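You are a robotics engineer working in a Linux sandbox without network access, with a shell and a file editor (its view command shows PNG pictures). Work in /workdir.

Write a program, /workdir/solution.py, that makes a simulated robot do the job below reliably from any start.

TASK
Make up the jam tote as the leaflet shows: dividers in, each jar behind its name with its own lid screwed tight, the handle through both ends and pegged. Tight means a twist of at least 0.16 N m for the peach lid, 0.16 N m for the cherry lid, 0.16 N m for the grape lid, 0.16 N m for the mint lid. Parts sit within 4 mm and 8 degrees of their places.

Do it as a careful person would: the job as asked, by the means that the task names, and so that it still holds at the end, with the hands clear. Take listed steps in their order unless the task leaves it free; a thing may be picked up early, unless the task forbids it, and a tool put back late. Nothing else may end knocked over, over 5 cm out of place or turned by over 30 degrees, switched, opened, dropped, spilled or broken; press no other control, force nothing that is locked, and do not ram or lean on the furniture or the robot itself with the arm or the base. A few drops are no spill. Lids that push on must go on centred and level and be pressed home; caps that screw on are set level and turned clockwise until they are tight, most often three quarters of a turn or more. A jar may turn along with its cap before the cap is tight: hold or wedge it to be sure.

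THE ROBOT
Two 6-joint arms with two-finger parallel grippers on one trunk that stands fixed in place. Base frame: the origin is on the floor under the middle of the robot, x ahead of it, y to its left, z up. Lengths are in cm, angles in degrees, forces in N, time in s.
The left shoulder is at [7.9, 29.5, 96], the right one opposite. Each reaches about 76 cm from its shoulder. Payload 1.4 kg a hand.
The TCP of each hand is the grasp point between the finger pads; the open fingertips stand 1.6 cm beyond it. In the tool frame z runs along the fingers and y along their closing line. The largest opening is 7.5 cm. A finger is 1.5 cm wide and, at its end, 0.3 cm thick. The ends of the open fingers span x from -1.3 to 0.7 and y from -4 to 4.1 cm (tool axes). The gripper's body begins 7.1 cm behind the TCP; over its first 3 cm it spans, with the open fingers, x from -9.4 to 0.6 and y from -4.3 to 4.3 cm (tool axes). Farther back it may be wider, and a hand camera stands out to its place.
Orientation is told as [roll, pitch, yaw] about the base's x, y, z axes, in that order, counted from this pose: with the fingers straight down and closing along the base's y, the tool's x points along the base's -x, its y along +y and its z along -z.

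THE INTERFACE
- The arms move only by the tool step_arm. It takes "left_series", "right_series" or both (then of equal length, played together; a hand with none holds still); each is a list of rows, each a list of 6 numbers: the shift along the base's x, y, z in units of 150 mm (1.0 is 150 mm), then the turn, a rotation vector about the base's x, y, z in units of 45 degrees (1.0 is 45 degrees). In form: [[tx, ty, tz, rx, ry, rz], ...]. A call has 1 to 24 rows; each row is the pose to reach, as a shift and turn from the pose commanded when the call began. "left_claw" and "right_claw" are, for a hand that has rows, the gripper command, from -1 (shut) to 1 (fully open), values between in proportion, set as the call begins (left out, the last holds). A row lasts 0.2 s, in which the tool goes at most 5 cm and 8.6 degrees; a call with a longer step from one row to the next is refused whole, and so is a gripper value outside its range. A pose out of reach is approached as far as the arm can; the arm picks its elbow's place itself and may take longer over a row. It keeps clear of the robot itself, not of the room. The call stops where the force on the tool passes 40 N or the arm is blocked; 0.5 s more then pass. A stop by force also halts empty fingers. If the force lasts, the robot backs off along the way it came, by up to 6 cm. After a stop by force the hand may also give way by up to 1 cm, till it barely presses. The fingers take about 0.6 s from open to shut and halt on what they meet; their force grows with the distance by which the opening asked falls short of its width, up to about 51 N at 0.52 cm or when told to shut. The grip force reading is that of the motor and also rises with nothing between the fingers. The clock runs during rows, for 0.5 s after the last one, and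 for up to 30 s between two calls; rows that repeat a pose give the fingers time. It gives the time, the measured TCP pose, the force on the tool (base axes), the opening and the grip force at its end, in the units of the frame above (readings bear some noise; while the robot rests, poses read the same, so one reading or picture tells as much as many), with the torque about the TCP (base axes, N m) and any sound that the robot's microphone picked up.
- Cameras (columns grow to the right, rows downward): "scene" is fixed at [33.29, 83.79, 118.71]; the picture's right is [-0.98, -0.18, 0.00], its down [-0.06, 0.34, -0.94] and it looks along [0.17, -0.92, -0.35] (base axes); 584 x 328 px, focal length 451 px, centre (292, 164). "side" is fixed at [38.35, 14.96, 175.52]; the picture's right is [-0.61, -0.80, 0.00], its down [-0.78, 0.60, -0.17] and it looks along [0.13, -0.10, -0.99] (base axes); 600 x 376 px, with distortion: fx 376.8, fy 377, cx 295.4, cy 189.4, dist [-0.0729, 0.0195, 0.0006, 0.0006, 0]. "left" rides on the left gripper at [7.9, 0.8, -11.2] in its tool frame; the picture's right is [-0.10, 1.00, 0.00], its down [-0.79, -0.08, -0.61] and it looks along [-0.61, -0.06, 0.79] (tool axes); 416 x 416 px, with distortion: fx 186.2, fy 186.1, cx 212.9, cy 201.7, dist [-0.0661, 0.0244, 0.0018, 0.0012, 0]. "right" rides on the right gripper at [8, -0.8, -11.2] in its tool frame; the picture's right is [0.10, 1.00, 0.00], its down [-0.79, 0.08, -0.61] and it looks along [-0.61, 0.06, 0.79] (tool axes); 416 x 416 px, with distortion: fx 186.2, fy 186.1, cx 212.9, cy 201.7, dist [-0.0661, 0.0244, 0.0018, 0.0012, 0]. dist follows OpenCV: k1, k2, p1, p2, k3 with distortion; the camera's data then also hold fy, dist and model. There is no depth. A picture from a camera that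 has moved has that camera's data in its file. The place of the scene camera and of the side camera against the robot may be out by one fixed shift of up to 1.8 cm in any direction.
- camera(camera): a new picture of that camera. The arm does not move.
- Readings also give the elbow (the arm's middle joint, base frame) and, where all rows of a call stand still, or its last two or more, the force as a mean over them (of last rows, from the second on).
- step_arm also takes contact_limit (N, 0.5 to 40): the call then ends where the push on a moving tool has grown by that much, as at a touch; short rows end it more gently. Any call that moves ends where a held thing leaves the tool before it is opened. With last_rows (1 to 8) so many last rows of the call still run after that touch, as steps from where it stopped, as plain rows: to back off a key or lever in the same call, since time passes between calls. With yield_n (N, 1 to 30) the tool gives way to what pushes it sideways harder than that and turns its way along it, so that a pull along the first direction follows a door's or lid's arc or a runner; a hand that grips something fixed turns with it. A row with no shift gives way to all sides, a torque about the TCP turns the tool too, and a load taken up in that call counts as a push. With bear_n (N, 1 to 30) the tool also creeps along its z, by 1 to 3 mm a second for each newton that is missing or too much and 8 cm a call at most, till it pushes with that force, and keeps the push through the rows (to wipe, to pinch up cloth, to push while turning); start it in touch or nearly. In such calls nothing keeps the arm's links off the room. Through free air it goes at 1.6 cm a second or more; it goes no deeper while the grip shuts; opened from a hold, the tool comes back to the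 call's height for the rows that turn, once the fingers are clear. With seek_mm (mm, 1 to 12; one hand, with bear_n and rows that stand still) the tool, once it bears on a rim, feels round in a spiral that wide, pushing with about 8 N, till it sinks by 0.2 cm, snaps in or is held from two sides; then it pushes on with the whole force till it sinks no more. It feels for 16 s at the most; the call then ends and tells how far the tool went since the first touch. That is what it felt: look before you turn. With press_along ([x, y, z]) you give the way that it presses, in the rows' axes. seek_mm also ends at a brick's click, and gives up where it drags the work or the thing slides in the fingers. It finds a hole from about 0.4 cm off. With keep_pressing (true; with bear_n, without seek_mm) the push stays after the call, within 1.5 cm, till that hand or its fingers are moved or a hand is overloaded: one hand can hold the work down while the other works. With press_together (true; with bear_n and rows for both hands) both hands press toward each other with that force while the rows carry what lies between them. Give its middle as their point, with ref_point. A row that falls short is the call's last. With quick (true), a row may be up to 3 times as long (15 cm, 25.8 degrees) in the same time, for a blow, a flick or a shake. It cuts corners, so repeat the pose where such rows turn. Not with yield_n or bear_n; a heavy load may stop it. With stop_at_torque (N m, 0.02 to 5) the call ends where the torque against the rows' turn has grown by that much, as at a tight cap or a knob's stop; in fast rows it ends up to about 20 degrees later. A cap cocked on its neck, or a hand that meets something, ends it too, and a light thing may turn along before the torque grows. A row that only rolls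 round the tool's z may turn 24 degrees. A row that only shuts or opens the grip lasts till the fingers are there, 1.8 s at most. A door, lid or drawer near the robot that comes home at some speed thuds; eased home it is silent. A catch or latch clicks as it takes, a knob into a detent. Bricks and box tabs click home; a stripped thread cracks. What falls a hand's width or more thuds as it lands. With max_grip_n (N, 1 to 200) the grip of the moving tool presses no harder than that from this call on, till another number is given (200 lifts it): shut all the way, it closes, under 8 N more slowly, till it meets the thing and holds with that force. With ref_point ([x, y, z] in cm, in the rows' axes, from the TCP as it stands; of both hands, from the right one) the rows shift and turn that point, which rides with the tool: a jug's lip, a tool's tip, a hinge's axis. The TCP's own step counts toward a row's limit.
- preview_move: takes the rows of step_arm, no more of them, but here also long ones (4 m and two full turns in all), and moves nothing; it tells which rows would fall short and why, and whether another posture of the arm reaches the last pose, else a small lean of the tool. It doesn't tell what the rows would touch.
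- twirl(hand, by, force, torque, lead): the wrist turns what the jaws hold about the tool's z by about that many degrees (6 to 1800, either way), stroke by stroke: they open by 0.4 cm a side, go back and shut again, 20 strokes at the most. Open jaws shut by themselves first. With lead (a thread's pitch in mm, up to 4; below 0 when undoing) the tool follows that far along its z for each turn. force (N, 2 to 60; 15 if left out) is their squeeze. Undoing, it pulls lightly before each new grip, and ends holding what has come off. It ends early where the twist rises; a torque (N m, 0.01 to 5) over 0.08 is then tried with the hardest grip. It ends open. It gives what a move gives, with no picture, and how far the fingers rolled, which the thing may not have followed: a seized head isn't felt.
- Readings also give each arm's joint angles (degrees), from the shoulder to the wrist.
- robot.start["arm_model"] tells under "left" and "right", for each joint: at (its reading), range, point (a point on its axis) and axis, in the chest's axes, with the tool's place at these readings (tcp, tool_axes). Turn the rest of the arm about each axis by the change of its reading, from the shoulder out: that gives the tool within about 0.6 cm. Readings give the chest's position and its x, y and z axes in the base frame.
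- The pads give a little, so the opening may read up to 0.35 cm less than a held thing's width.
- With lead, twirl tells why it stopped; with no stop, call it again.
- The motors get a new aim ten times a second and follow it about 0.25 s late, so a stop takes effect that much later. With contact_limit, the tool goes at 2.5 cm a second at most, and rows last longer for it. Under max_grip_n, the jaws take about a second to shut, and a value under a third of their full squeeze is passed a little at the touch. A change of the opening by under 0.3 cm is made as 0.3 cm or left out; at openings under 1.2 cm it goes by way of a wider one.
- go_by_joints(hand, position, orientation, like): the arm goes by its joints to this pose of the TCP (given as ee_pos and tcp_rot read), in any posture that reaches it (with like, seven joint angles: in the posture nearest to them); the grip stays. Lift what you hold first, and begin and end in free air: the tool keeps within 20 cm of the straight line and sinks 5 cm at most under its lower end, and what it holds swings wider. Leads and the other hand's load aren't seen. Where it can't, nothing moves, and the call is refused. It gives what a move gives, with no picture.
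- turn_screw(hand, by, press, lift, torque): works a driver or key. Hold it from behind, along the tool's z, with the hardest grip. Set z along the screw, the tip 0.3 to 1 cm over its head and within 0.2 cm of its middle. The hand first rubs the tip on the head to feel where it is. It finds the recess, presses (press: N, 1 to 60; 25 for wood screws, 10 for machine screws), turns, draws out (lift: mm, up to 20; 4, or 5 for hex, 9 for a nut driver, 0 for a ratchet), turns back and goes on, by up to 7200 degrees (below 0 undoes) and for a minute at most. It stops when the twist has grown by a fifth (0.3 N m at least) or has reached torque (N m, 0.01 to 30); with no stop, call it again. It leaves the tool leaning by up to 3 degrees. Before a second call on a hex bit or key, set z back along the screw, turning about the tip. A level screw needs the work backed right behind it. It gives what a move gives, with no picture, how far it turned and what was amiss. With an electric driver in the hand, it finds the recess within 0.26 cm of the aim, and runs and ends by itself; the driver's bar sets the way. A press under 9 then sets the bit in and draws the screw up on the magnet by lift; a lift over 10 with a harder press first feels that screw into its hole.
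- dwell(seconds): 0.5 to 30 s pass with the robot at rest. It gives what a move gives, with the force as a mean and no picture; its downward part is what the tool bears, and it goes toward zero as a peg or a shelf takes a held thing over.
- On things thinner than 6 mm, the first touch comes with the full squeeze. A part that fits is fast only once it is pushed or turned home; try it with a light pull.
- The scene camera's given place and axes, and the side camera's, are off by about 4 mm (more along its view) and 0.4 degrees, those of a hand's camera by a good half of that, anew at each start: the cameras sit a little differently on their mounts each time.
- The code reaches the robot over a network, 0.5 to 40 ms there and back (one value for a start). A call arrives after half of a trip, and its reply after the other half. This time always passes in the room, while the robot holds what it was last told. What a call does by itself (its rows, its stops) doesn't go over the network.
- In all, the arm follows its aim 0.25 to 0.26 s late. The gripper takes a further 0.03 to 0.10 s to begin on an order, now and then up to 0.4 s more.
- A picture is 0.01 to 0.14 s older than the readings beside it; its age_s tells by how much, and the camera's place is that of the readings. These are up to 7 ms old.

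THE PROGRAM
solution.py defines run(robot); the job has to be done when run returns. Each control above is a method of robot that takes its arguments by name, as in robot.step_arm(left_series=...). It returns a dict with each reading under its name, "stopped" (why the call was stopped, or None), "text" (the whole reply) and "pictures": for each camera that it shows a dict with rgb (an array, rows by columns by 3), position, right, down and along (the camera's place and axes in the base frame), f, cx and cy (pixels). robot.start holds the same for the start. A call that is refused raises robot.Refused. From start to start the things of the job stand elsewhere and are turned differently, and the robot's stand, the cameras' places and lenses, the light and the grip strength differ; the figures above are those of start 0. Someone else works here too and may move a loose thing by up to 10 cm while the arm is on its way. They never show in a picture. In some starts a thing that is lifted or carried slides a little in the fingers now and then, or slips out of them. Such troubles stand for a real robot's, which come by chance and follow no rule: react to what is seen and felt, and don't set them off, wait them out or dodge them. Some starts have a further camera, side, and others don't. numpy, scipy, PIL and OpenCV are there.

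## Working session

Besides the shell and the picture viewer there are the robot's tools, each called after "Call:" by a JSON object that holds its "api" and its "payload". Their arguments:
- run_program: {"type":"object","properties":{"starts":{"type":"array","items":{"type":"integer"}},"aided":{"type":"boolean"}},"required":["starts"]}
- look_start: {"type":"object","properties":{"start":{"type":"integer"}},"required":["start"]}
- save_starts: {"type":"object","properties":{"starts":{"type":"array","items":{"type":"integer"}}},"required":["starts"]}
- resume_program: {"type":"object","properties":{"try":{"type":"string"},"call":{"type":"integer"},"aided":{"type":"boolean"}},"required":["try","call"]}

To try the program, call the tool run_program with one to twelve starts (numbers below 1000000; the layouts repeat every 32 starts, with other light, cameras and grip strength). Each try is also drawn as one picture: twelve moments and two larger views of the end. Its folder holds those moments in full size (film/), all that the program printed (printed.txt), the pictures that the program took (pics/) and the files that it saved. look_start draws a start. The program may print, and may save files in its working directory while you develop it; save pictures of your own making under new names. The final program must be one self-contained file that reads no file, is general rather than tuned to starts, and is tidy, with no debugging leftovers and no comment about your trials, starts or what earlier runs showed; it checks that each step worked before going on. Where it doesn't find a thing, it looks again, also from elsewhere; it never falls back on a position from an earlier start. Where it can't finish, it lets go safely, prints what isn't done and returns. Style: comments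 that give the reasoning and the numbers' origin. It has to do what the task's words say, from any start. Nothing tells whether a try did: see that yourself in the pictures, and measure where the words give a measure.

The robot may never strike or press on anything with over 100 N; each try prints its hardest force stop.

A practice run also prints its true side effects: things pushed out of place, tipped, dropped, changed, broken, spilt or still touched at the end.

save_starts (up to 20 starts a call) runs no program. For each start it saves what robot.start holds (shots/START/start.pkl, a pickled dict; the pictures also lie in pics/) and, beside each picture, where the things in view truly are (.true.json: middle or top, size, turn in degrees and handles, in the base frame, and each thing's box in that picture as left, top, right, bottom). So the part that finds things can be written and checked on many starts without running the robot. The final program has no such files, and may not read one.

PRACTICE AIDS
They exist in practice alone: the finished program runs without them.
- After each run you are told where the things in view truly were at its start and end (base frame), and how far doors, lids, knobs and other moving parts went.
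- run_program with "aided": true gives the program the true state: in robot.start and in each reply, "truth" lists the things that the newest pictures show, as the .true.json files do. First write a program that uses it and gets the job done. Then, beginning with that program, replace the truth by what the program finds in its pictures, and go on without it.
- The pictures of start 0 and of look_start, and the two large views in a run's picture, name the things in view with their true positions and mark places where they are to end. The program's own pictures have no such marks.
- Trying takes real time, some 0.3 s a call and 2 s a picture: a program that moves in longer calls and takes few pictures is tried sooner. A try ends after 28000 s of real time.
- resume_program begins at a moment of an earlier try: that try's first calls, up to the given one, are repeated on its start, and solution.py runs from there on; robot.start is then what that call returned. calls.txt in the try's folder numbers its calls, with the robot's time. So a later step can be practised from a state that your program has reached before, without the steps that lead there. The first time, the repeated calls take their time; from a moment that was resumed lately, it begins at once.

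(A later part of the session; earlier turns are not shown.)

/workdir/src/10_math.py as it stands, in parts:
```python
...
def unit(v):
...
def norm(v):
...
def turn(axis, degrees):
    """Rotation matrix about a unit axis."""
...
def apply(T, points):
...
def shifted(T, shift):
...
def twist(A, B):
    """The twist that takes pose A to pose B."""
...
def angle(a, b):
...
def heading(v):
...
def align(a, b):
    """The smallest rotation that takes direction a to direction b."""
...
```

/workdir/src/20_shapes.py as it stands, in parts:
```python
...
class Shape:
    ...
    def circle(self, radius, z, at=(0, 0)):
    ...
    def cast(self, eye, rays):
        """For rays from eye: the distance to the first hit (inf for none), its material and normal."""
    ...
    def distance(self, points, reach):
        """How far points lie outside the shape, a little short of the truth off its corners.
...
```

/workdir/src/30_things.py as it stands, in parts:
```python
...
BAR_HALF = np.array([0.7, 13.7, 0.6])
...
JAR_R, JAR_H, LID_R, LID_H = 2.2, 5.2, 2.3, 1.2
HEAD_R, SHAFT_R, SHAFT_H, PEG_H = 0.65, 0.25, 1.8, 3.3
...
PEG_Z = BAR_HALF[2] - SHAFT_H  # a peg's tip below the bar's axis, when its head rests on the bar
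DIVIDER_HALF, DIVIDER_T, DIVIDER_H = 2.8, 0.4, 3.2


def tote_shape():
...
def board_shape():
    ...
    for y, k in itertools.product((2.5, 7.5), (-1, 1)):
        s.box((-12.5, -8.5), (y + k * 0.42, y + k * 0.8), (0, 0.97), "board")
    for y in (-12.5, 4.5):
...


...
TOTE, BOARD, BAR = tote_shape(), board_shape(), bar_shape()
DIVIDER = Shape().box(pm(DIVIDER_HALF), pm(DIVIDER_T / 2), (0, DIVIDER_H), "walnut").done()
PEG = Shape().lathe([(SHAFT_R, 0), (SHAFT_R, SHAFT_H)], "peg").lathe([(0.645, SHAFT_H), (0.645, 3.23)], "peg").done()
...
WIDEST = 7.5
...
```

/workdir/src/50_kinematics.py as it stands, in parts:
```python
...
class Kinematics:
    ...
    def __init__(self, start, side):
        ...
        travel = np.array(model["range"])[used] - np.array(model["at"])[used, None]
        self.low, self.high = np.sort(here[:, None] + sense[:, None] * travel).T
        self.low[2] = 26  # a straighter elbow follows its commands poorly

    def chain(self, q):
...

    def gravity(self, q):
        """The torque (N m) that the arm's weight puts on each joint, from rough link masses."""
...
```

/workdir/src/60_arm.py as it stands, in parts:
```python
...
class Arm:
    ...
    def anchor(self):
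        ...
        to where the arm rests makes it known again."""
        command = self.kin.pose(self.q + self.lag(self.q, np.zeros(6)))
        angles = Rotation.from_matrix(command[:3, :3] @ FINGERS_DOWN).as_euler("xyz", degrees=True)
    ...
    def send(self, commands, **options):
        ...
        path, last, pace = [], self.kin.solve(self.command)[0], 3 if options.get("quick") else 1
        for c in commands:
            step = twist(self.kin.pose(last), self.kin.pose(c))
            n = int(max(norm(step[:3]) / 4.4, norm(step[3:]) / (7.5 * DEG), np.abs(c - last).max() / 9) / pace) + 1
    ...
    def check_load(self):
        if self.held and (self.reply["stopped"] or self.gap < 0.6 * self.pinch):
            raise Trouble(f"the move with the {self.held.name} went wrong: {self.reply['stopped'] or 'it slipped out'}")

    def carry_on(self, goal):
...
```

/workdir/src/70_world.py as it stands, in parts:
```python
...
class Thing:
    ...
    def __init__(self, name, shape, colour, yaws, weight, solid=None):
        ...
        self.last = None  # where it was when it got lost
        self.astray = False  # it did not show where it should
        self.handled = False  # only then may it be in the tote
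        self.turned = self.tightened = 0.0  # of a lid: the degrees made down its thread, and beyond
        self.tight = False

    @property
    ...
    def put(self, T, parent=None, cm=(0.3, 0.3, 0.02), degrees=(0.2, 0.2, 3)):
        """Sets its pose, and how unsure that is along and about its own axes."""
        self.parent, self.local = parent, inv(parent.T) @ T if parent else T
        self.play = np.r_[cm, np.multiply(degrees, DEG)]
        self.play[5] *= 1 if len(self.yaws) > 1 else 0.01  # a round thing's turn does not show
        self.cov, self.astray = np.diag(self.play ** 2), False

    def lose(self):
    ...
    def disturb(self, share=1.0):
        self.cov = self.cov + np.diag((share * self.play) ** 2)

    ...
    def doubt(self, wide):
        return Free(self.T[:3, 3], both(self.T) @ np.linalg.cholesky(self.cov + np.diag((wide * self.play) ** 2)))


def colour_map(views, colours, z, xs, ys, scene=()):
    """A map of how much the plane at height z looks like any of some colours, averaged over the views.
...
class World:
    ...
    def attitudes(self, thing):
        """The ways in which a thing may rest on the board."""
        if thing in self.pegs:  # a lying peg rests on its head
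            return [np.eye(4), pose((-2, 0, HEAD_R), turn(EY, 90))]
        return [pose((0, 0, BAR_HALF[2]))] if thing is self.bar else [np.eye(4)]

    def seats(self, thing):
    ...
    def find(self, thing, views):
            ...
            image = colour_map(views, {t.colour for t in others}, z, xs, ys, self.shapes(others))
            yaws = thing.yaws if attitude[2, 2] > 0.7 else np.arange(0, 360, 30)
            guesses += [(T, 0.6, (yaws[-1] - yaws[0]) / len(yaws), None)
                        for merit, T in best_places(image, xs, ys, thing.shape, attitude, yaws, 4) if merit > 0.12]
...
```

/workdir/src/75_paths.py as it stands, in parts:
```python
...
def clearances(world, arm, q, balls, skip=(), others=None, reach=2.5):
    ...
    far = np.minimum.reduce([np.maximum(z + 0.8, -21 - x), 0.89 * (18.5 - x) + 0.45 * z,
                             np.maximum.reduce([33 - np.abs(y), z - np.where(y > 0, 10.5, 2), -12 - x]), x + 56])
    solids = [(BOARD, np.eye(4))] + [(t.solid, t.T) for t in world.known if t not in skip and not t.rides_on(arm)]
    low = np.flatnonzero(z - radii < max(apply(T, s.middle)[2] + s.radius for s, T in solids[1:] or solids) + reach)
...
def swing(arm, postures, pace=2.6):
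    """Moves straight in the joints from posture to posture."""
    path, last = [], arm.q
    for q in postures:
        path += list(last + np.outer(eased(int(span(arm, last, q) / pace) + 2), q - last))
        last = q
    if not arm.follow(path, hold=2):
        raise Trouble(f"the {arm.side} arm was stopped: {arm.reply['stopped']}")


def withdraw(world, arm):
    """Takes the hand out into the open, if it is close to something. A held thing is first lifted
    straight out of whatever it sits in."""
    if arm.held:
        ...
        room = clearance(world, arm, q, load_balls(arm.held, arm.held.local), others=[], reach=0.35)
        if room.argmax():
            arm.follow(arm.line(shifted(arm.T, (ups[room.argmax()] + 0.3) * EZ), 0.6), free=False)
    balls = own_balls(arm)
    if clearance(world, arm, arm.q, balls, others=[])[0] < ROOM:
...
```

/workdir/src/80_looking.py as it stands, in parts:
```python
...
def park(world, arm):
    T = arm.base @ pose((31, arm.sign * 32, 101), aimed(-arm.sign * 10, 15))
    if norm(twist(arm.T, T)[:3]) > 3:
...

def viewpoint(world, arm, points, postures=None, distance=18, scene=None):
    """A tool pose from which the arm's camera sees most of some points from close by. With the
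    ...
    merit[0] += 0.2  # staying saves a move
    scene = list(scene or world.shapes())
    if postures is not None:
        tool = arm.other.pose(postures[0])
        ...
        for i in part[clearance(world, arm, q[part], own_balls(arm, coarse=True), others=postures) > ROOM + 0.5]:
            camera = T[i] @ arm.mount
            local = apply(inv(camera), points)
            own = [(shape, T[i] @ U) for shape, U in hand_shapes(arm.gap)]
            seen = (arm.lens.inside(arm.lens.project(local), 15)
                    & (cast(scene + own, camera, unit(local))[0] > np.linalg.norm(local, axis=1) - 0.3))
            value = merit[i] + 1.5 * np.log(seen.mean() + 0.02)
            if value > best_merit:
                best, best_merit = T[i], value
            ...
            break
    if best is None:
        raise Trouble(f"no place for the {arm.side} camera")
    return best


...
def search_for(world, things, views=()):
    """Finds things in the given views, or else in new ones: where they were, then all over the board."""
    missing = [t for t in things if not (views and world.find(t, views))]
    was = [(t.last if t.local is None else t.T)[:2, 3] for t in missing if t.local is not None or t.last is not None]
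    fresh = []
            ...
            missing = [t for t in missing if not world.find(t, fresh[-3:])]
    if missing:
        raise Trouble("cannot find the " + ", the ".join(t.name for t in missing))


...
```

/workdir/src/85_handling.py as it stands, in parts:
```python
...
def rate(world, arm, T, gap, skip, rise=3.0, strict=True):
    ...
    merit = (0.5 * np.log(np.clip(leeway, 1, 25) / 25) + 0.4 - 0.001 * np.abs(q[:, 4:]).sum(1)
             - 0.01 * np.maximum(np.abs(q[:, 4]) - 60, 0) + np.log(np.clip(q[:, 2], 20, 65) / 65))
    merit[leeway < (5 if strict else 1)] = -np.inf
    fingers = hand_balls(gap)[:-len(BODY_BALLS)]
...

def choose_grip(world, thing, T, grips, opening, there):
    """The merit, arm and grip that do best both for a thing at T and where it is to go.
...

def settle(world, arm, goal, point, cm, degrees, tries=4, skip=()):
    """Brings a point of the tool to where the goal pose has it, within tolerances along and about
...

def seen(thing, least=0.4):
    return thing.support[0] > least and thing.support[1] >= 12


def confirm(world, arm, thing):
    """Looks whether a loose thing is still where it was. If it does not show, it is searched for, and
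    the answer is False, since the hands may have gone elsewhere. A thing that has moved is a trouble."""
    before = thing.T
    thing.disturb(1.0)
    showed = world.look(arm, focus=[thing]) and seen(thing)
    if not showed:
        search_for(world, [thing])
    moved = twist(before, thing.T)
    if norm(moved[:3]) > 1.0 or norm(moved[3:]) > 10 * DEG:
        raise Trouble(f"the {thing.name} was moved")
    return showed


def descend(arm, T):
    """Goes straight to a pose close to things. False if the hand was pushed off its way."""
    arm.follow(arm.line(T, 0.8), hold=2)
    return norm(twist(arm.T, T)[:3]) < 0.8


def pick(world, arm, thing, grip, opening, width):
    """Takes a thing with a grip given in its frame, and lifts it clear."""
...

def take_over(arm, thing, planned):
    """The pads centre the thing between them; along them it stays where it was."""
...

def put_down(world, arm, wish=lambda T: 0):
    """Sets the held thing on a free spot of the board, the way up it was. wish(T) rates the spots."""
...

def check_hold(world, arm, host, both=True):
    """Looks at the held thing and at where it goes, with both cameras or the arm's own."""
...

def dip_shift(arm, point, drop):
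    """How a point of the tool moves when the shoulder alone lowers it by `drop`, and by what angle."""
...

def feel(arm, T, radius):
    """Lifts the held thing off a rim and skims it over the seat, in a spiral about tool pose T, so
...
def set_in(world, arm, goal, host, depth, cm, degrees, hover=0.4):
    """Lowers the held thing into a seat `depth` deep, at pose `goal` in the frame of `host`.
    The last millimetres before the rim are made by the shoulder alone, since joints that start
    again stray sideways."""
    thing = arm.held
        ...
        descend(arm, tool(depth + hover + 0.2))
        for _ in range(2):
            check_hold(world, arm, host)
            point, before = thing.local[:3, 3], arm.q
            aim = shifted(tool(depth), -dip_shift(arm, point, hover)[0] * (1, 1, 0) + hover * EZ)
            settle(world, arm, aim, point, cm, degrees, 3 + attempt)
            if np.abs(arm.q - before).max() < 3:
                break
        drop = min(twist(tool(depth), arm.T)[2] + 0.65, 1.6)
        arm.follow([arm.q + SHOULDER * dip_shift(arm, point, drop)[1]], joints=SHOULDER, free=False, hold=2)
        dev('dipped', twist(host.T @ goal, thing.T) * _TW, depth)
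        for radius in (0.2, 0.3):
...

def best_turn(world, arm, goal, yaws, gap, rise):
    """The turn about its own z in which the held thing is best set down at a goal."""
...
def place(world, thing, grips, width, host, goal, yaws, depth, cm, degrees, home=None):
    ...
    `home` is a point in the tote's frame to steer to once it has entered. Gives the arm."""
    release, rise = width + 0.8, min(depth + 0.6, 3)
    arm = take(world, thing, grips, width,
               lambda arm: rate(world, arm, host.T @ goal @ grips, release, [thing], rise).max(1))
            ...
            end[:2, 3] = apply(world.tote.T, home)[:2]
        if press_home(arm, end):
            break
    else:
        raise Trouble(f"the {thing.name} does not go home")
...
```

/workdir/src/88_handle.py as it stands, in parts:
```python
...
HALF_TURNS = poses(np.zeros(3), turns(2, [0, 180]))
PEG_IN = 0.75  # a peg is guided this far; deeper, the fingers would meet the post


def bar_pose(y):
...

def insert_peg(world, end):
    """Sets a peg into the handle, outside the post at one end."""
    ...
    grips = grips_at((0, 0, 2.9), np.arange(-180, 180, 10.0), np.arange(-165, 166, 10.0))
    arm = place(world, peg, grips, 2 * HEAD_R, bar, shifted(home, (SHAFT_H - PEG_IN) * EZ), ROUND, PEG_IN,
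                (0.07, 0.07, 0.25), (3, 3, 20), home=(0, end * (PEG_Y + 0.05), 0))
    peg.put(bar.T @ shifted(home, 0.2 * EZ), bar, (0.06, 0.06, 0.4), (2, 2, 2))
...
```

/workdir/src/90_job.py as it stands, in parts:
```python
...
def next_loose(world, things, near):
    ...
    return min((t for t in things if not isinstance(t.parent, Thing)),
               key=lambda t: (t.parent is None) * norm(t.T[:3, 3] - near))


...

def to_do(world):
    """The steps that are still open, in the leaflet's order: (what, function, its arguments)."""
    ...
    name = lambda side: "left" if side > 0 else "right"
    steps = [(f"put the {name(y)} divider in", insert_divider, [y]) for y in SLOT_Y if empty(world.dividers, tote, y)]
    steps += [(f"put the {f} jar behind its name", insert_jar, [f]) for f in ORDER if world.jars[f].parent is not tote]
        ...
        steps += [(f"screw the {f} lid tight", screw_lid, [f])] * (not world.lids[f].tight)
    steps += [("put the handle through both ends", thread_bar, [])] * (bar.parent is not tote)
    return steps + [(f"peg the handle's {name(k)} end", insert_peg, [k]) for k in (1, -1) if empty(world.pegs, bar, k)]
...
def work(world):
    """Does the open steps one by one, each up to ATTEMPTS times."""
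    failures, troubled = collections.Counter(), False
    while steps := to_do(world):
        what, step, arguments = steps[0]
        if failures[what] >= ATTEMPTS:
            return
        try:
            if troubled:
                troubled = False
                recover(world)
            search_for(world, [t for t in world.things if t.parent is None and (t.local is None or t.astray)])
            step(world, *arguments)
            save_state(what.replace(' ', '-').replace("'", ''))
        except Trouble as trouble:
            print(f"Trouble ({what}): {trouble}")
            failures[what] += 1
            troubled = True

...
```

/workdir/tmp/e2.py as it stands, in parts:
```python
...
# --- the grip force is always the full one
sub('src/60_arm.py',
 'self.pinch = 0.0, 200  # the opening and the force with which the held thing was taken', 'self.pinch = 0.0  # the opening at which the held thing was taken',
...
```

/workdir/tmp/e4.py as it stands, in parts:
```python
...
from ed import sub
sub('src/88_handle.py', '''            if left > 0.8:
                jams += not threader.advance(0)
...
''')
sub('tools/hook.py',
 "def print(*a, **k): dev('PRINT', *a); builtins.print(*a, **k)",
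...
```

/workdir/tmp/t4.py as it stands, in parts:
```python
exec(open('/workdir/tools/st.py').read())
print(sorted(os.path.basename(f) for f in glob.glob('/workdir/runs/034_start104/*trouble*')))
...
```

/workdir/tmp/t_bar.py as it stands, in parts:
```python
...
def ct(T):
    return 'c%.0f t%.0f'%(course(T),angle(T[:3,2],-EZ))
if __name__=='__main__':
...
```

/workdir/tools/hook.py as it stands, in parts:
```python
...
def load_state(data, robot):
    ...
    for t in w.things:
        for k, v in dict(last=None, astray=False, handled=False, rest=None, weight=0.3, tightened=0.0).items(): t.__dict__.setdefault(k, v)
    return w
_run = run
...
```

```bash
cd /workdir; cat tools/ed.py; cat > tmp/e1.py <<'E'
import sys; sys.path.insert(0,'/workdir/tools')
from ed import sub
# --- limits
sub('src/50_kinematics.py','''        self.low, self.high = np.sort(here[:, None] + sense[:, None] * travel).T
        self.low[2] = 26  # a straighter elbow follows its commands poorly
''','''        self.stops = np.sort(here[:, None] + sense[:, None] * travel).T
        self.low, self.high = self.stops.copy()
        self.low[2] = 26  # a straighter elbow follows its commands poorly
''','''    def gravity(self, q):''','''    def within(self, q):
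        """The nearest joint angles that can be commanded."""
        return np.clip(q, self.stops[0] + 1, self.stops[1] - 1)

    def gravity(self, q):''')
sub('src/60_arm.py','''        command = self.kin.pose(self.q + self.lag(self.q, np.zeros(6)))''','''        command = self.kin.pose(self.kin.within(self.q + self.lag(self.q, np.zeros(6))))''',
'''        for c in commands:
            step''','''        for c in self.kin.within(commands):
            step''',
'''        if self.held and (self.reply["stopped"] or self.gap < 0.6 * self.pinch):
            raise Trouble(f"the move with the {self.held.name} went wrong: {self.reply['stopped'] or 'it slipped out'}")
''','''        if self.held and ("left the tool" in (self.reply["stopped"] or "") or self.gap < 0.6 * self.pinch):
            raise Trouble(f"the {self.held.name} slipped out")
''')
# --- paths
sub('src/75_paths.py',''', -12 - x]), x + 56])''',''', -12 - x]),
                             np.maximum(x + 50, z - 25)])''',
'''    """Moves straight in the joints from posture to posture."""
    path, last = [], arm.q
    for q in postures:
        path += list(last + np.outer(eased(int(span(arm, last, q) / pace) + 2), q - last))
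        last = q
    if not arm.follow(path, hold=2):
        raise Trouble(f"the {arm.side} arm was stopped: {arm.reply['stopped']}")
''','''    """Moves straight in the joints from posture to posture. False if the arm was stopped."""
    path, last = [], arm.q
    for q in postures:
        path += list(last + np.outer(eased(int(span(arm, last, q) / pace) + 2), q - last))
        last = q
    return arm.follow(path, hold=2)
''',
'''        if room.argmax():
            arm.follow(arm.line(shifted(arm.T, (ups[room.argmax()] + 0.3) * EZ), 0.6), free=False)
''','''        if room.argmax():  # a shorter lift might be lost in the joints' friction
            arm.follow(arm.line(shifted(arm.T, max(ups[room.argmax()] + 0.3, 1.5) * EZ), 0.6), free=False)
''',
'''    withdraw(world, arm)
    swing(arm, route(world, arm, goal))
''','''    for _ in range(2):
        withdraw(world, arm)
        if swing(arm, route(world, arm, goal)):
            return
        if "blocked" not in (arm.reply["stopped"] or ""):  # that alone may be no more than friction
            break
    raise Trouble(f"the {arm.side} arm was stopped: {arm.reply['stopped'] or 'out of reach'}")
''')
# --- looking
sub('src/80_looking.py','''pose((31, arm.sign * 32, 101), aimed''','''pose((34, arm.sign * 32, 101), aimed''',
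'''def viewpoint(world''','''def in_view(arm, T, points, scene, gap):
    """The share of some points that the arm's camera sees with the tool at T."""
    camera = T @ arm.mount
    local = apply(inv(camera), points)
    far = cast(scene + [(shape, T @ U) for shape, U in hand_shapes(gap)], camera, unit(local))[0]
    return (arm.lens.inside(arm.lens.project(local), 15) & (far > np.linalg.norm(local, axis=1) - 0.3)).mean()


def viewpoint(world''',
'''            camera = T[i] @ arm.mount
            local = apply(inv(camera), points)
            own = [(shape, T[i] @ U) for shape, U in hand_shapes(arm.gap)]
            seen = (arm.lens.inside(arm.lens.project(local), 15)
                    & (cast(scene + own, camera, unit(local))[0] > np.linalg.norm(local, axis=1) - 0.3))
            value = merit[i] + 1.5 * np.log(seen.mean() + 0.02)
''','''            value = merit[i] + 1.5 * np.log(in_view(arm, T[i], points, scene, arm.gap) + 0.02)
''',
'''    if best is None:
        raise Trouble(f"no place for the {arm.side} camera")
    return best
''','''    if best is None and distance < 26:
        return viewpoint(world, arm, points, postures, 1.25 * distance, given)
    if best is None:
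        raise NoWay(f"no place for the {arm.side} camera")
    return best
''',
'''    scene = list(scene or world.shapes())
''','''    scene = list(given or world.shapes())
''','''distance=18, scene=None):''','''distance=18, given=None):''')
E
python3 tmp/e1.py; grep -n "no place\|no free way" runs/034_start104/dev.txt | head -3; sed -n '/STATE screw-the-peach/,$p' runs/034_start104/dev.txt | grep -v "look True" | head -24 | cut -c1-200
```

```text
def sub(p,*pairs):
    s=open('/workdir/'+p).read()
    for a,b in zip(pairs[::2],pairs[1::2]):
        assert s.count(a)==1,(p,a,s.count(a)); s=s.replace(a,b)
    open('/workdir/'+p,'w').write(s)
201:[374] PRINT Trouble (set the mint lid on): no place for the left camera
208:[380] travel TROUBLE no free way for the left arm
209:[380] PRINT Trouble (set the mint lid on): no free way for the left arm
[360] STATE screw-the-peach-lid-tight
[362] travel calls 1 0.1s right at [-11.46 -22.81   5.13] course -0 tilt 55 q [  5. -68. 134. -28.   3.   1.] err [0.15 0.15 0.14]
[367] settle calls 2 0.0s (True, array([-0.08, -0.1 ,  0.04,  0.28,  0.29, -0.14]))
[370] pick calls 10 0.7s right mint lid gap 4.46
[371] travel calls 1 0.0s left at [-25.2  36.   26.2] course -10 tilt 15 q [  6. -98.  90.  84.   6.  12.] err [-0.08  0.13 -0.07]
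[373] travel calls 2 0.6s right at [-0.77 -6.39 11.43] course -50 tilt 55 q [ 33. -29.  34.  77.  53.  76.] err [-0.01  0.1   0.19]
[374] PRINT Trouble (set the mint lid on): no place for the left camera
[374] STATE trouble
[374] TRUTH divider [55.8, 0.5, 77.0] yaw -90.0 tilt 0; divider [55.9, -10.0, 77.0] yaw -90.0 tilt 0; peach jam jar [55.6, 3.1, 78.0] yaw 45.0 tilt 0; cherry jam jar [55.8, -2.0, 78.0] yaw 76.0 tilt 0
[377] TEXT ['left hand out of reach, approached as far as the arm can: row 3 (row 3: joint 4 at its end (1 is at the shoulder); short by 0.4 cm and 0.0 degrees)']
[379] travel calls 3 0.0s left at [-3.89 14.42 13.79] course 48 tilt 23 q [-11. -41.  47.  73.  22. -62.] err [-0.07 -0.    0.09]
[380] recover calls 6 0.6s 
[380] travel TROUBLE no free way for the left arm
[380] PRINT Trouble (set the mint lid on): no free way for the left arm
[380] STATE trouble
[380] TRUTH divider [55.8, 0.5, 77.0] yaw -90.0 tilt 0; divider [55.9, -10.0, 77.0] yaw -90.0 tilt 0; peach jam jar [55.6, 3.1, 78.0] yaw 45.0 tilt 0; cherry jam jar [55.8, -2.0, 78.0] yaw 76.0 tilt 0
[382] travel calls 1 0.0s left at [-6.16 15.2  15.22] course 39 tilt 18 q [-12. -39.  39.  85.  20. -53.] err [ 0.13  0.18 -0.03]
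[383] recover calls 3 0.7s 
[383] travel TROUBLE no free way for the left arm
[383] PRINT Trouble (set the mint lid on): no free way for the left arm
[383] STATE trouble
[383] TRUTH divider [55.8, 0.5, 77.0] yaw -90.0 tilt 0; divider [55.9, -10.0, 77.0] yaw -90.0 tilt 0; peach jam jar [55.6, 3.1, 78.0] yaw 45.0 tilt 0; cherry jam jar [55.8, -2.0, 78.0] yaw 76.0 tilt 0
[385] recover calls 2 0.5s 
[385] travel TROUBLE no free way for the left arm
```

```bash
cd /workdir; cat > tmp/e2.py <<'E'
import sys; sys.path.insert(0,'/workdir/tools')
from ed import sub
sub('src/70_world.py',
'''        self.astray = False  # it did not show where it should
        self.handled = False  # only then may it be in the tote
''','''        self.astray = False  # it did not show where it should
        self.missed = False  # a search for it was in vain
        self.handled = False  # only then may it be in the tote, or have fallen over
        self.shunned = []  # (arm, tool axes) of grips that have failed on it
''',
'''        """Sets its pose, and how unsure that is along and about its own axes."""
        self.parent, self.local = parent, inv(parent.T) @ T if parent else T
        self.play = np.r_[cm, np.multiply(degrees, DEG)]
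        self.play[5] *= 1 if len(self.yaws) > 1 else 0.01  # a round thing's turn does not show
        self.cov, self.astray = np.diag(self.play ** 2), False
''','''        """Sets its pose, and how unsure that is along and about its own axes, the third taken upright."""
        self.parent, self.local = parent, inv(parent.T) @ T if parent else T
        spread = both(align(EZ, T[2, :3])) * np.r_[cm, np.multiply(degrees, DEG)]
        spread[5] *= 1 if len(self.yaws) > 1 else 0.01  # a round thing's turn does not show
        self.cov = self.play = spread @ spread.T + 1e-12 * np.eye(6)
        self.astray = self.missed = False
''',
'''self.cov + np.diag((share * self.play) ** 2)''','''self.cov + share ** 2 * self.play''',
'''self.cov + np.diag((wide * self.play) ** 2)''','''self.cov + wide ** 2 * self.play''',
'''        if thing in self.pegs:  # a lying peg rests on its head
            return [np.eye(4), pose((-2, 0, HEAD_R), turn(EY, 90))]
        return [pose((0, 0, BAR_HALF[2]))] if thing is self.bar else [np.eye(4)]
''','''        falls = thing in self.pegs or thing.handled and thing in [*self.dividers, *self.jars.values()]
        return [resting(thing, R) for R in [np.eye(3), turn(EX, 90)][:1 + falls]]
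''',
'''            yaws = thing.yaws if attitude[2, 2] > 0.7 else np.arange(0, 360, 30)
''','''            yaws = thing.yaws if attitude[2, 2] > 0.7 or len(thing.yaws) > 1 else np.arange(0, 360, 20)
''',
'''def colour_map(''','''def resting(thing, R):
    """The pose of a thing with axes R that rests on the board, its middle over the origin."""
    x, y, _ = R @ thing.solid.middle
    return pose((-x, -y, -(np.vstack(thing.solid.corners) @ R[2]).min()), R)


def colour_map(''')
sub('src/80_looking.py',
'''    """Finds things in the given views, or else in new ones: where they were, then all over the board."""
''','''    """Finds things in the given views, or else in new ones: where they were, then all over the board.
    True if all are found."""
''',
'''    if missing:
        raise Trouble("cannot find the " + ", the ".join(t.name for t in missing))
''','''    for thing in missing:
        thing.missed = True
    return not missing


def require(world, thing):
    """Makes sure that a thing's place is known."""
    if (thing.local is None or thing.astray) and not search_for(world, [thing]):
        raise Trouble(f"cannot find the {thing.name}")
''')
s=open('/workdir/src/85_handling.py').read()
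def between(a,b,new):
    global s
    i=s.index(a); j=s.index(b,i); s=s[:i]+new+s[j:]
between('def choose_grip','def settle','''def choose_grip(world, thing, T, grips, opening, there, strict=True):
    """The merit, arm and grip that do best both for a thing at T and where it is to go. `there` holds
    each arm's merit for the latter, one for each row of grips. The hand's camera should see the thing."""
    best, points, scene = (-np.inf, None, None), outline(thing.shape, T), world.shapes([thing])
    for arm, later in there.items():
        rows = np.flatnonzero(later > -np.inf)
        if not len(rows):
            continue
        tools = reachable(grips[rows], T, opening)
        here = rate(world, arm, tools, opening, [thing], strict=strict)
        merit, tools = (here + later[rows, None] + np.minimum(here, later[rows, None])).ravel(), tools.reshape(-1, 4, 4)
        for _, R in filter(lambda failed: failed[0] is arm, thing.shunned):
            merit -= 1.5 * np.exp(4 * ((tools[:, :3, :3] * R).sum((1, 2)) - 3))  # fades within 30 degrees
        order = np.argsort(-merit)[:(merit > max(merit.max() - 2, best[0])).sum()]
        for i in order[::len(order) // 16 + 1]:
            value = merit[i] + np.log(min(in_view(arm, tools[i], points, scene, opening) + 0.08, 0.7) / 0.7)
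            if value > best[0]:
                best = value, arm, inv(T) @ tools[i]
    return best


''')
between('def seen(thing','def descend','''def seen(thing, least=0.4):
    return thing.support[0] > least and thing.support[1] >= 12


def absent(thing):
    """Whether the last pictures had the thing's place in view and did not show it there."""
    return thing.support[0] < 0.3 and thing.support[1] >= 20


def confirm(world, arm, thing):
    """Looks whether a loose thing is still where it was. If it does not show, it is searched for, and
    the answer is False, since the hands may have gone elsewhere. A thing that has moved is a trouble."""
    before = thing.T
    thing.disturb(1.0)
    thing.astray = not (world.look(arm, focus=[thing]) and seen(thing))
    showed = not thing.astray
    require(world, thing)
    moved = twist(before, thing.T)
    if norm(moved[:3]) > 1.0 or norm(moved[3:]) > 10 * DEG:
        raise Trouble(f"the {thing.name} was moved")
    return showed


''')
between('def pick(','def take_over','''def dip(arm, point, drop):
    """Lowers a point of the tool by the shoulder alone, since joints that start again stray sideways."""
    arm.follow([arm.q + SHOULDER * dip_shift(arm, point, drop)[1]], joints=SHOULDER, free=False, hold=2)


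def dip_shift(arm, point, drop):
    """How a point of the tool moves when the shoulder alone lowers it by `drop`, and by what angle."""
    J = arm.jacobian(arm.q)[:, 1]
    way = J[:3] + np.cross(J[3:], arm.T[:3, :3] @ point)
    return way * drop / -way[2], drop / -way[2]


def pick(world, arm, thing, grip, opening, width):
    """Takes a thing with a grip given in its frame, and lifts it clear."""
    approach(world, arm, thing.T @ grip, opening)
    if not confirm(world, arm, thing):
        approach(world, arm, thing.T @ grip, opening)
        world.look(arm, focus=[thing])
    thing.shunned.append((arm, (thing.T @ grip)[:3, :3]))
    if not descend(arm, shifted(thing.T @ grip, (0, 0, 0.15))):
        raise Trouble(f"the fingers met something by the {thing.name}")
    world.look(arm, focus=[thing])
    cm = 0.15 if thing.shape is PEG or thing.shape is BAR else 0.22
    if absent(thing) or not settle(world, arm, thing.T @ grip, GRIP_POINT, (cm, cm, 0.15), [2.5] * 3, 6):
        raise Trouble(f"the fingers do not get round the {thing.name}")
    if apply(thing.T, thing.solid.points)[:, 2].max() < 0.8:  # for a flat thing the tips rest on the board
        dip(arm, GRIP_POINT, 0.6)
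    arm.grip(0, rows=7)
    if abs(arm.gap - (width - 0.08)) > min(0.42, 0.5 * width):
        arm.grip(opening)
        raise Trouble(f"the fingers missed the {thing.name}")
    thing.shunned.pop()
    take_over(arm, thing, inv(grip))
    withdraw(world, arm)


def take(world, thing, grips, width, goal_merit):
    """Gets a thing into a hand, unless it is in one already, and gives that arm. goal_merit(arm) rates
    each row of grips for where the thing is to go. If no grip suits both places, it is moved first."""
    if thing.parent in world.arms:
        return thing.parent
    require(world, thing)
    opening = min(width + 1.8, WIDEST) if thing.shape is not BAR else BAR_OPENING
    there = {arm: goal_merit(arm) for arm in world.arms}
    anywhere = {arm: np.zeros(len(grips)) for arm in world.arms}
    for later, strict in ((there, True), (anywhere, True), (there, False), (anywhere, False)):
        _, arm, grip = choose_grip(world, thing, thing.T, grips, opening, later, strict)
        if arm is not None:
            break
    else:
        raise Trouble(f"the {thing.name} is out of reach")
    pick(world, arm, thing, grip, opening, width)
    if later is anywhere:
        put_down(world, arm, wish=lambda T: choose_grip(world, thing, T, grips, opening, there)[0])
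        raise Trouble(f"the {thing.name} had to be moved first")
    return arm


''')
between('def put_down','def check_hold','''def free_spots(world, thing, R, x=(-13, 10), y=pm(23), z=0.0, count=1500):
    """Random poses, turned about the vertical from axes R, in which a thing rests at a height, clear of
    all else and away from the leaflet and the cloth."""
    spots = poses(np.c_[RNG.uniform(*x, count), RNG.uniform(*y, count), np.full(count, z)],
                  turns(2, RNG.uniform(0, 360, count))) @ resting(thing, R)
    points = thing.solid.points[::len(thing.solid.points) // 50 + 1]
    points = (points @ spots[:, :3, :3].transpose(0, 2, 1) + spots[:, None, :3, 3]).reshape(-1, 3) * (1, 1, 0) + (z + 0.7) * EZ
    free = (points[:, 0] < 15.5) & (np.abs(points[:, 1]) < 26)
    for shape, T, room in [(BOARD, np.eye(4), 0.65)] + [(t.solid, t.T, 1.5) for t in world.known if t is not thing]:
        free &= shape.distance(apply(inv(T), points), np.full(len(points), 2)) > room
    return spots[free.reshape(count, -1).all(1)]


def put_down(world, arm, spots=None, wish=lambda T: 0):
    """Sets the held thing on the best of some spots, which wish(T) helps to rate. Without spots it goes
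    on the board the way up it was, but a peg, which would not stand, is laid down."""
    thing, gap = arm.held, min(arm.gap + 1.2, WIDEST)
    if spots is None:
        R = thing.rest[:3, :3]
        lying = align(R[:, 2], R[:, 2] * (1, 1, 0) + 1e-6 * EX) @ R
        if thing.shape is PEG and R[2, 2] > 0.7:
            lying = turn(thing.local[1, :3] @ R.T, 90) @ R
        spots = free_spots(world, thing, align(R[:, 2], EZ) @ R if R[2, 2] > 0.7 and thing.shape is not PEG else lying)
    merit = rate(world, arm, spots @ inv(thing.local), gap, [], strict=False)
    order = np.argsort(-merit)[:(merit > merit.max(initial=-np.inf) - 2.5).sum()]
    if not len(order):
        raise Trouble(f"no free spot for the {thing.name}")
    spot = spots[max(order[::len(order) // 40 + 1], key=lambda i: merit[i] + max(wish(spots[i]), -50))]
    approach(world, arm, spot @ inv(thing.local))
    thing.disturb()
    world.look(arm, focus=[thing])
    descend(arm, shifted(spot, 0.4 * EZ) @ inv(thing.local))
    world.look(arm, focus=[thing])
    press_home(arm, spot)
    let_go(arm, gap, None)
    thing.put(thing.T, None, [0.3] * 3, [3] * 3)
    withdraw(world, arm)
    thing.put(spot)
    thing.astray = not (world.look(arm, focus=[thing]) and seen(thing))


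def set_up(world, thing, grips, width, spots, wish=lambda T: 0):
    """Moves a fallen thing to one of some spots, from which it can be taken as its job needs."""
    some = spots[:: len(spots) // 60 + 1, None]
    arm = take(world, thing, grips, width,
               lambda arm: rate(world, arm, some @ grips[:, 0], width + 1.2, [thing]).max(0, initial=-np.inf))
    put_down(world, arm, spots, wish)


def watch(world, arm, places, points):
    """Puts the other arm's camera where it sees the points while this arm's tool is at the first
    of some poses, and where it is clear of all of them. If there is no such place, that arm is parked."""
    scene = world.shapes([arm.held]) + ([(arm.held.shape, places[0] @ arm.held.local)] if arm.held else [])
    try:
        view = viewpoint(world, arm.other, points, arm.solve(np.array(places))[0], given=scene)
        if norm(twist(arm.other.T, view)) > 0.1:
            travel(world, arm.other, view)
    except NoWay:
        park(world, arm.other)


''')
i=s.rindex('def dip_shift'); j=s.index('def feel'); s=s[:i]+s[j:]
open('/workdir/src/85_handling.py','w').write(s)
sub('src/85_handling.py',
'''        arm.follow([arm.q + SHOULDER * dip_shift(arm, point, drop)[1]], joints=SHOULDER, free=False, hold=2)
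        dev(''','''        dip(arm, point, drop)
        dev(''',
'''in the frame of `host`.
    The last millimetres before the rim are made by the shoulder alone, since joints that start
    again stray sideways."""''','''in the frame of `host`."""''',
''' + np.log(np.clip(q[:, 2], 20, 65) / 65))''',''' + np.log(np.clip(q[:, 2], 20, 65) / 65)
             - 0.04 * np.maximum(45 - q[:, 2], 0))  # a stretched arm is soft and sticks''',
'''        if press_home(arm, end):
            break
''','''        if press_home(arm, end) and (home is None or sits(world, arm, host, goal)):
            break
''',
'''def best_turn''','''def sits(world, arm, host, goal):
    """Looks whether the held thing is in its seat, so that it will not fall when it is let go."""
    check_hold(world, arm, host)
    miss = twist(host.T @ goal, arm.held.T)[:3]
    dev('sits', miss)
    return np.hypot(*miss[:2]) < 0.3 and miss[2] < 0.3


def best_turn''',
'''    release, rise = width + 0.8, min(depth + 0.6, 3)
''','''    release, rise = width + 0.8, min(depth + 0.6, 3)
''')
sub('src/88_handle.py',
'''    arm = place(world, peg, grips, 2 * HEAD_R, bar, shifted(home, (SHAFT_H - PEG_IN) * EZ), ROUND, PEG_IN,
''','''    guided = shifted(home, (SHAFT_H - PEG_IN) * EZ) @ pose(R=turn(EX, -end * PEG_LEAN))
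    arm = place(world, peg, grips, 2 * HEAD_R, bar, guided, ROUND, PEG_IN,
''',
'''would meet the post
''','''would meet the post
PEG_LEAN = 6  # degrees outward, which takes its head 2 mm off the post and which the hole's play allows
''',
'''def insert_peg''','''def perch_bar(world):
    """On the bare board no finger gets under the handle's edge, so it is laid across the empty divider stands."""
    bar, grips = world.bar, bar_grips()
    there = {arm: rate_threading(world, arm, grips).max(1) for arm in world.arms}
    faces = np.vstack([grips_at((0, y, 0.1), (90, -90), np.arange(-35, 50, 10.0)) for y in (-5, 0, 5)])
    set_up(world, bar, faces.reshape(-1, 1, 4, 4), 2 * BAR_HALF[0], free_spots(world, bar, np.eye(3), (-11, -10), (4, 6), STAND_H, 400),
           lambda T: choose_grip(world, bar, T, grips, BAR_OPENING, there)[0])


def insert_peg''')
sub('src/30_things.py','(0, 0.97), "board")','(0, STAND_H), "board")','DIVIDER_H = 2.8, 0.4, 3.2\n','DIVIDER_H = 2.8, 0.4, 3.2\nSTAND_H = 0.97  # of the dividers\' stands\n')
sub('src/90_job.py',
'''               key=lambda t: (t.parent is None) * norm(t.T[:3, 3] - near))
''','''               key=lambda t: np.inf if t.local is None else (t.parent is None) * (norm(t.T[:3, 3] - near) + 100 * t.astray))
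''',
'''def to_do(world):''','''def fallen(thing):
    """Whether a loose thing lies on its side, or did when it was taken; the handle, on the bare board."""
    if thing.local is None or isinstance(thing.parent, Thing):
        return False
    T = thing.rest if thing.parent else thing.T
    return T[2, 3] < BAR_HALF[2] + 0.4 if thing.shape is BAR else T[2, 2] < 0.7


def stand_up(world, thing):
    """Pinches a fallen jar by its body, or a flat divider by its ends, and stands it on the board."""
    tilts = np.arange(-135, 136, 5.0)
    if thing.shape is DIVIDER:
        grips, width = grips_at((0, 0, 2.4), (90, -90), tilts), 2 * DIVIDER_HALF
    else:
        grips, width = grips_at((0, 0, 3.3), ROUND, tilts), 2 * JAR_R
    set_up(world, thing, grips, width, free_spots(world, thing, np.eye(3), x=(-13, 2)))


def to_do(world):''',
'''    steps = [(f"put the {name(y)} divider in"''','''    steps = [(f"stand the {t.name} up", stand_up, [t]) for t in [*world.dividers, *world.jars.values()] if fallen(t)]
    steps += [(f"put the {name(y)} divider in"''',
'''    steps += [("put the handle through''','''    steps += [("lift the handle off the board", perch_bar, [])] * int(fallen(bar))
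    steps += [("put the handle through''',
'''    """Does the open steps one by one, each up to ATTEMPTS times."""
    failures, troubled = collections.Counter(), False
    while steps := to_do(world):
        what, step, arguments = steps[0]
        if failures[what] >= ATTEMPTS:
            return
        try:
            if troubled:
                troubled = False
                recover(world)
            search_for(world, [t for t in world.things if t.parent is None and (t.local is None or t.astray)])
            step(world, *arguments)
''','''    """Does the open steps one by one, each up to ATTEMPTS times."""
    tries, troubled = collections.Counter(), False
    while steps := to_do(world):
        what, step, arguments = steps[0]
        if tries[what] >= ATTEMPTS:
            return
        try:
            if troubled:
                troubled = False
                recover(world)
            require(world, world.tote)
            search_for(world, [t for t in world.things if t.parent is None and (t.local is None or t.astray) and not t.missed])
            if to_do(world)[:1] != steps[:1]:
                continue
            step(world, *arguments)
            tries[what] += 1
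''','''            failures[what] += 1
''','''            tries[what] += 1
''')
sub('tools/hook.py','''tightened=0.0).items(): t.__dict__.setdefault(k, v)
''','''tightened=0.0, missed=False, shunned=[]).items(): t.__dict__.setdefault(k, v)
        if hasattr(t, 'play') and t.play.ndim == 1: t.play = np.diag(t.play ** 2)
    for a in w.arms:
        if not hasattr(a.kin, 'stops'): a.kin.stops = np.array([a.kin.low, a.kin.high]); a.kin.stops[0, 2] = 10
''')
E
python3 tmp/e2.py && python3 tools/build.py && cat tools/dev.py tmp/t2.py; python3 - <<'E'
import pickle,numpy as np
exec(open('/workdir/solution.py').read())
k=Kinematics(pickle.load(open('/workdir/shots/0/start.pkl','rb')),'left'); print(k.stops.round())
E
```

```text
import pickle, sys, os, json, time
import glob
for f in sorted(glob.glob('/workdir/src/*.py')): exec(compile(open(f).read(),f,'exec'))
np.set_printoptions(suppress=True,linewidth=200,precision=2)
def rpy2R(r): return Rotation.from_euler('xyz',r,degrees=True).as_matrix()@FINGERS_DOWN
def tool(o,h): return pose(o[h+'_ee_pos'],rpy2R(o[h+'_tcp_rot']))
def draw(pic,cam,scene,scale=3,crop=None,match=None,k=0):
    im=cv2.resize(pic.rgb.astype(np.uint8),None,fx=scale,fy=scale,interpolation=cv2.INTER_CUBIC)
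    if match is None:
        e=Edges(pic,cam,scene,range(len(scene)),2.0,0.4); px=e.pixels; hit=np.ones(len(px))
    else:
        match.linearise(); n=np.cumsum([0]+[len(e.owner) for e in match.edges]); px=match.edges[k].pixels; hit=match.hit[n[k]:n[k+1]]
    for p,h in zip(px,hit):
        cv2.circle(im,tuple(np.round(((p+.5)*scale-.5)*4).astype(int)),3,(0,255,0) if h>.4 else (255,0,255),-1,cv2.LINE_AA,2)
    if crop: im=im[crop[1]*scale:crop[3]*scale,crop[0]*scale:crop[2]*scale]
    return im
def grid(ims,cols,out='/workdir/tmp/a.png'):
    h=max(i.shape[0] for i in ims); w=max(i.shape[1] for i in ims)
    W=np.zeros((h*((len(ims)+cols-1)//cols),w*cols,3),np.uint8)
    for i,m in enumerate(ims): W[(i//cols)*h:(i//cols)*h+m.shape[0],(i%cols)*w:(i%cols)*w+m.shape[1]]=m
    cv2.imwrite(out,W[...,::-1])
def shots(run):
    L=pickle.load(open(f'/workdir/runs/{run}/log.pkl','rb'))
    return L[0][2],[(a['camera'],Picture(o['pictures'][a['camera']]),a['last'],a) for n,a,o in L if n=='camera']
exec(open('/workdir/tmp/fake.py').read())
w=state('/workdir/runs/033_start0/state_0646*'); fake(w); WIDTH[0]=4.45
_c=check_lid
def check_lid(w,f): return 4.3
t=time.time(); screw_lid(w,'cherry'); print(CALLS,time.time()-t)
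thread_bar(w); print(CALLS,time.time()-t)
[[-173. -178.  -12.  -74.  -88. -118.]
 [ 148.   28.  161.  102.   88.  118.]]
```

```bash
cd /workdir; cat > tmp/e3.py <<'E'
import sys; sys.path.insert(0,'/workdir/tools')
from ed import sub
sub('src/85_handling.py','''Without spots it goes
    on the board the way up it was, but a peg, which would not stand, is laid down."""''','''Without spots it goes
    on the board the way up it was."""''',
'''        lying = align(R[:, 2], R[:, 2] * (1, 1, 0) + 1e-6 * EX) @ R
        if thing.shape is PEG and R[2, 2] > 0.7:
            lying = turn(thing.local[1, :3] @ R.T, 90) @ R
        spots = free_spots(world, thing, align(R[:, 2], EZ) @ R if R[2, 2] > 0.7 and thing.shape is not PEG else lying)
''','''        spots = free_spots(world, thing, align(R[:, 2], EZ) @ R if R[2, 2] > 0.7 else R)
''')
E
python3 tmp/e3.py; cat > tmp/t3.py <<'E'
exec(open('/workdir/tmp/fake.py').read())
def dev(*a): pass
import sys
kind=sys.argv[1]; rng=np.random.default_rng(3)
def ct(T): return 'c%.0f t%.0f'%(heading(T[:3,2]),angle(T[:3,2],-EZ))
_p2=pick
def pick(world,arm,thing,grip,opening,width):
    LOG.append('%s %s'%(arm.side[0],ct(thing.T@grip))); return _p2(world,arm,thing,grip,opening,width)
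_lg=let_go
def let_go(arm,gap,parent): LOG.append('-> %s %s up%.1f |'%(ct(arm.T),arm.held.T[:2,3].round(),arm.held.T[2,2])); _lg(arm,gap,parent)
first=True
for k in range(int(sys.argv[2])):
    w=state({'div':'/workdir/runs/034_start10%d/state_*left-divider*'%(k%3),'jar':'/workdir/runs/034_start10%d/state_*right-divider*'%(k%3),'bar':'/workdir/runs/034_start10%d/state_*screw-the-cherry*'%(k%2)}[kind])
    if first: fake(w); first=False
    w.robot=types.SimpleNamespace(Refused=KeyError)
    for a in w.arms: a.aim=None; a.lastc=a.q
    t={'div':[d for d in w.dividers if d.parent is None],'jar':[w.jars['peach']],'bar':[w.bar]}[kind][0]
    sp=free_spots(w,t,turn(EX,90) if kind!='bar' else np.eye(3),x=(-13,-2) if kind!='bar' else (-8,10),y=pm(18)); t.put(sp[0]); t.handled=True
    LOG=[]; t0=time.time(); head='%s yaw %.0f'%(t.T[:2,3].round(),heading(t.T[:3,2 if kind!='bar' else 1]))
    for n in range(5):
        if not fallen(t): break
        try: stand_up(w,t) if kind!='bar' else perch_bar(w)
        except Trouble as e: LOG.append(str(e)[-18:])
    if kind=='bar' and not fallen(t):
        try: Threader(w)
        except Trouble as e: LOG.append(str(e))
    print(head,not fallen(t),'%.0fs'%(time.time()-t0),*LOG,flush=True)
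E
export OMP_NUM_THREADS=1; (timeout 500 python3 tmp/t3.py div 10 > tmp/o1.txt 2>&1 &  timeout 500 python3 tmp/t3.py jar 10 > tmp/o2.txt 2>&1; wait); tail -12 tmp/o1.txt | cut -c1-260; tail -12 tmp/o2.txt | cut -c1-260
```

```text
[-12.  14.] yaw 15 False 2s l c15 t20 ot for the divider ot for the divider ot for the divider ot for the divider ot for the divider
[-12.  14.] yaw -105 False 2s l c-15 t0 ot for the divider ot for the divider ot for the divider ot for the divider ot for the divider
[-10.  13.] yaw 97 True 2s l c-83 t10 -> c-12 t80 [-13.  -2.] up1.0 |
[-12.  13.] yaw 7 False 2s l c7 t20 ot for the divider ot for the divider ot for the divider ot for the divider ot for the divider
[-8. 13.] yaw 157 False 2s l c-23 t15 ot for the divider ot for the divider ot for the divider ot for the divider ot for the divider
[-10.  19.] yaw -93 True 3s l c87 t10 -> c-6 t80 [-13.  -3.] up1.0 |
[-11.  12.] yaw 117 False 2s l c27 t0 ot for the divider ot for the divider ot for the divider ot for the divider ot for the divider
[-11.  15.] yaw -78 False 2s l c12 t0 ot for the divider ot for the divider ot for the divider ot for the divider ot for the divider
[-7. 16.] yaw 176 False 4s er is out of reach er is out of reach er is out of reach er is out of reach er is out of reach
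[-9. 12.] yaw 177 True 2s l c-3 t60 -> c70 t31 [-12.  18.] up1.0 |
[-13.  14.] yaw 15 True 2s l c-120 t14 -> c14 t80 [-11.  16.] up1.0 |
[-6. 15.] yaw -144 True 2s l c30 t40 -> c-27 t50 [-10.  14.] up1.0 |
[-10.  16.] yaw -51 True 2s r c67 t33 -> c25 t75 [-12.  13.] up1.0 |
[-14.  12.] yaw 6 True 5s l c-20 t22 -> c-131 t22 [-10.  17.] up-0.0 |  to be moved first l c54 t27 -> c-3 t65 [-11.  14.] up1.0 |
[-11.  17.] yaw -91 True 1s l c64 t22 -> c4 t70 [-12.  14.] up1.0 |
[-8. 13.] yaw 105 True 1s l c-40 t45 -> c20 t55 [-12.  11.] up1.0 |
[-10.  13.] yaw 80 True 1s l c-30 t31 -> c15 t80 [-9. 14.] up1.0 |
[-11.  11.] yaw 89 True 1s l c-91 t15 -> c17 t75 [-10.  15.] up1.0 |
[-11.   4.] yaw -93 True 2s l c16 t31 -> c25 t80 [-11.  14.] up1.0 |
[-13.  13.] yaw 11 True 2s l c-106 t22 -> c11 t80 [-12.  11.] up1.0 |
```

```bash
cd /workdir; cat > tmp/t4.py <<'E'
exec(open('/workdir/tools/dev.py').read())
ims=[]
for s in (0,1,2,3,5,8,10,12):
    st=pickle.load(open(f'/workdir/shots/{s}/start.pkl','rb'))
    p=Picture(st['pictures']['left']); im=p.rgb.astype(np.uint8).copy()
    for x,c in ((35,(255,0,0)),(39,(0,255,0))):
        P=np.array([(x,y,74) for y in np.arange(-40,60,2.)]); px=p.project(apply(inv(p.told),P))
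        for u in px[p.inside(px)]: cv2.circle(im,tuple(np.round(u).astype(int)),1,c,-1)
    ims.append(im[:300])
grid(ims,4)
E
python3 tmp/t4.py
```

```text
(no output)
```

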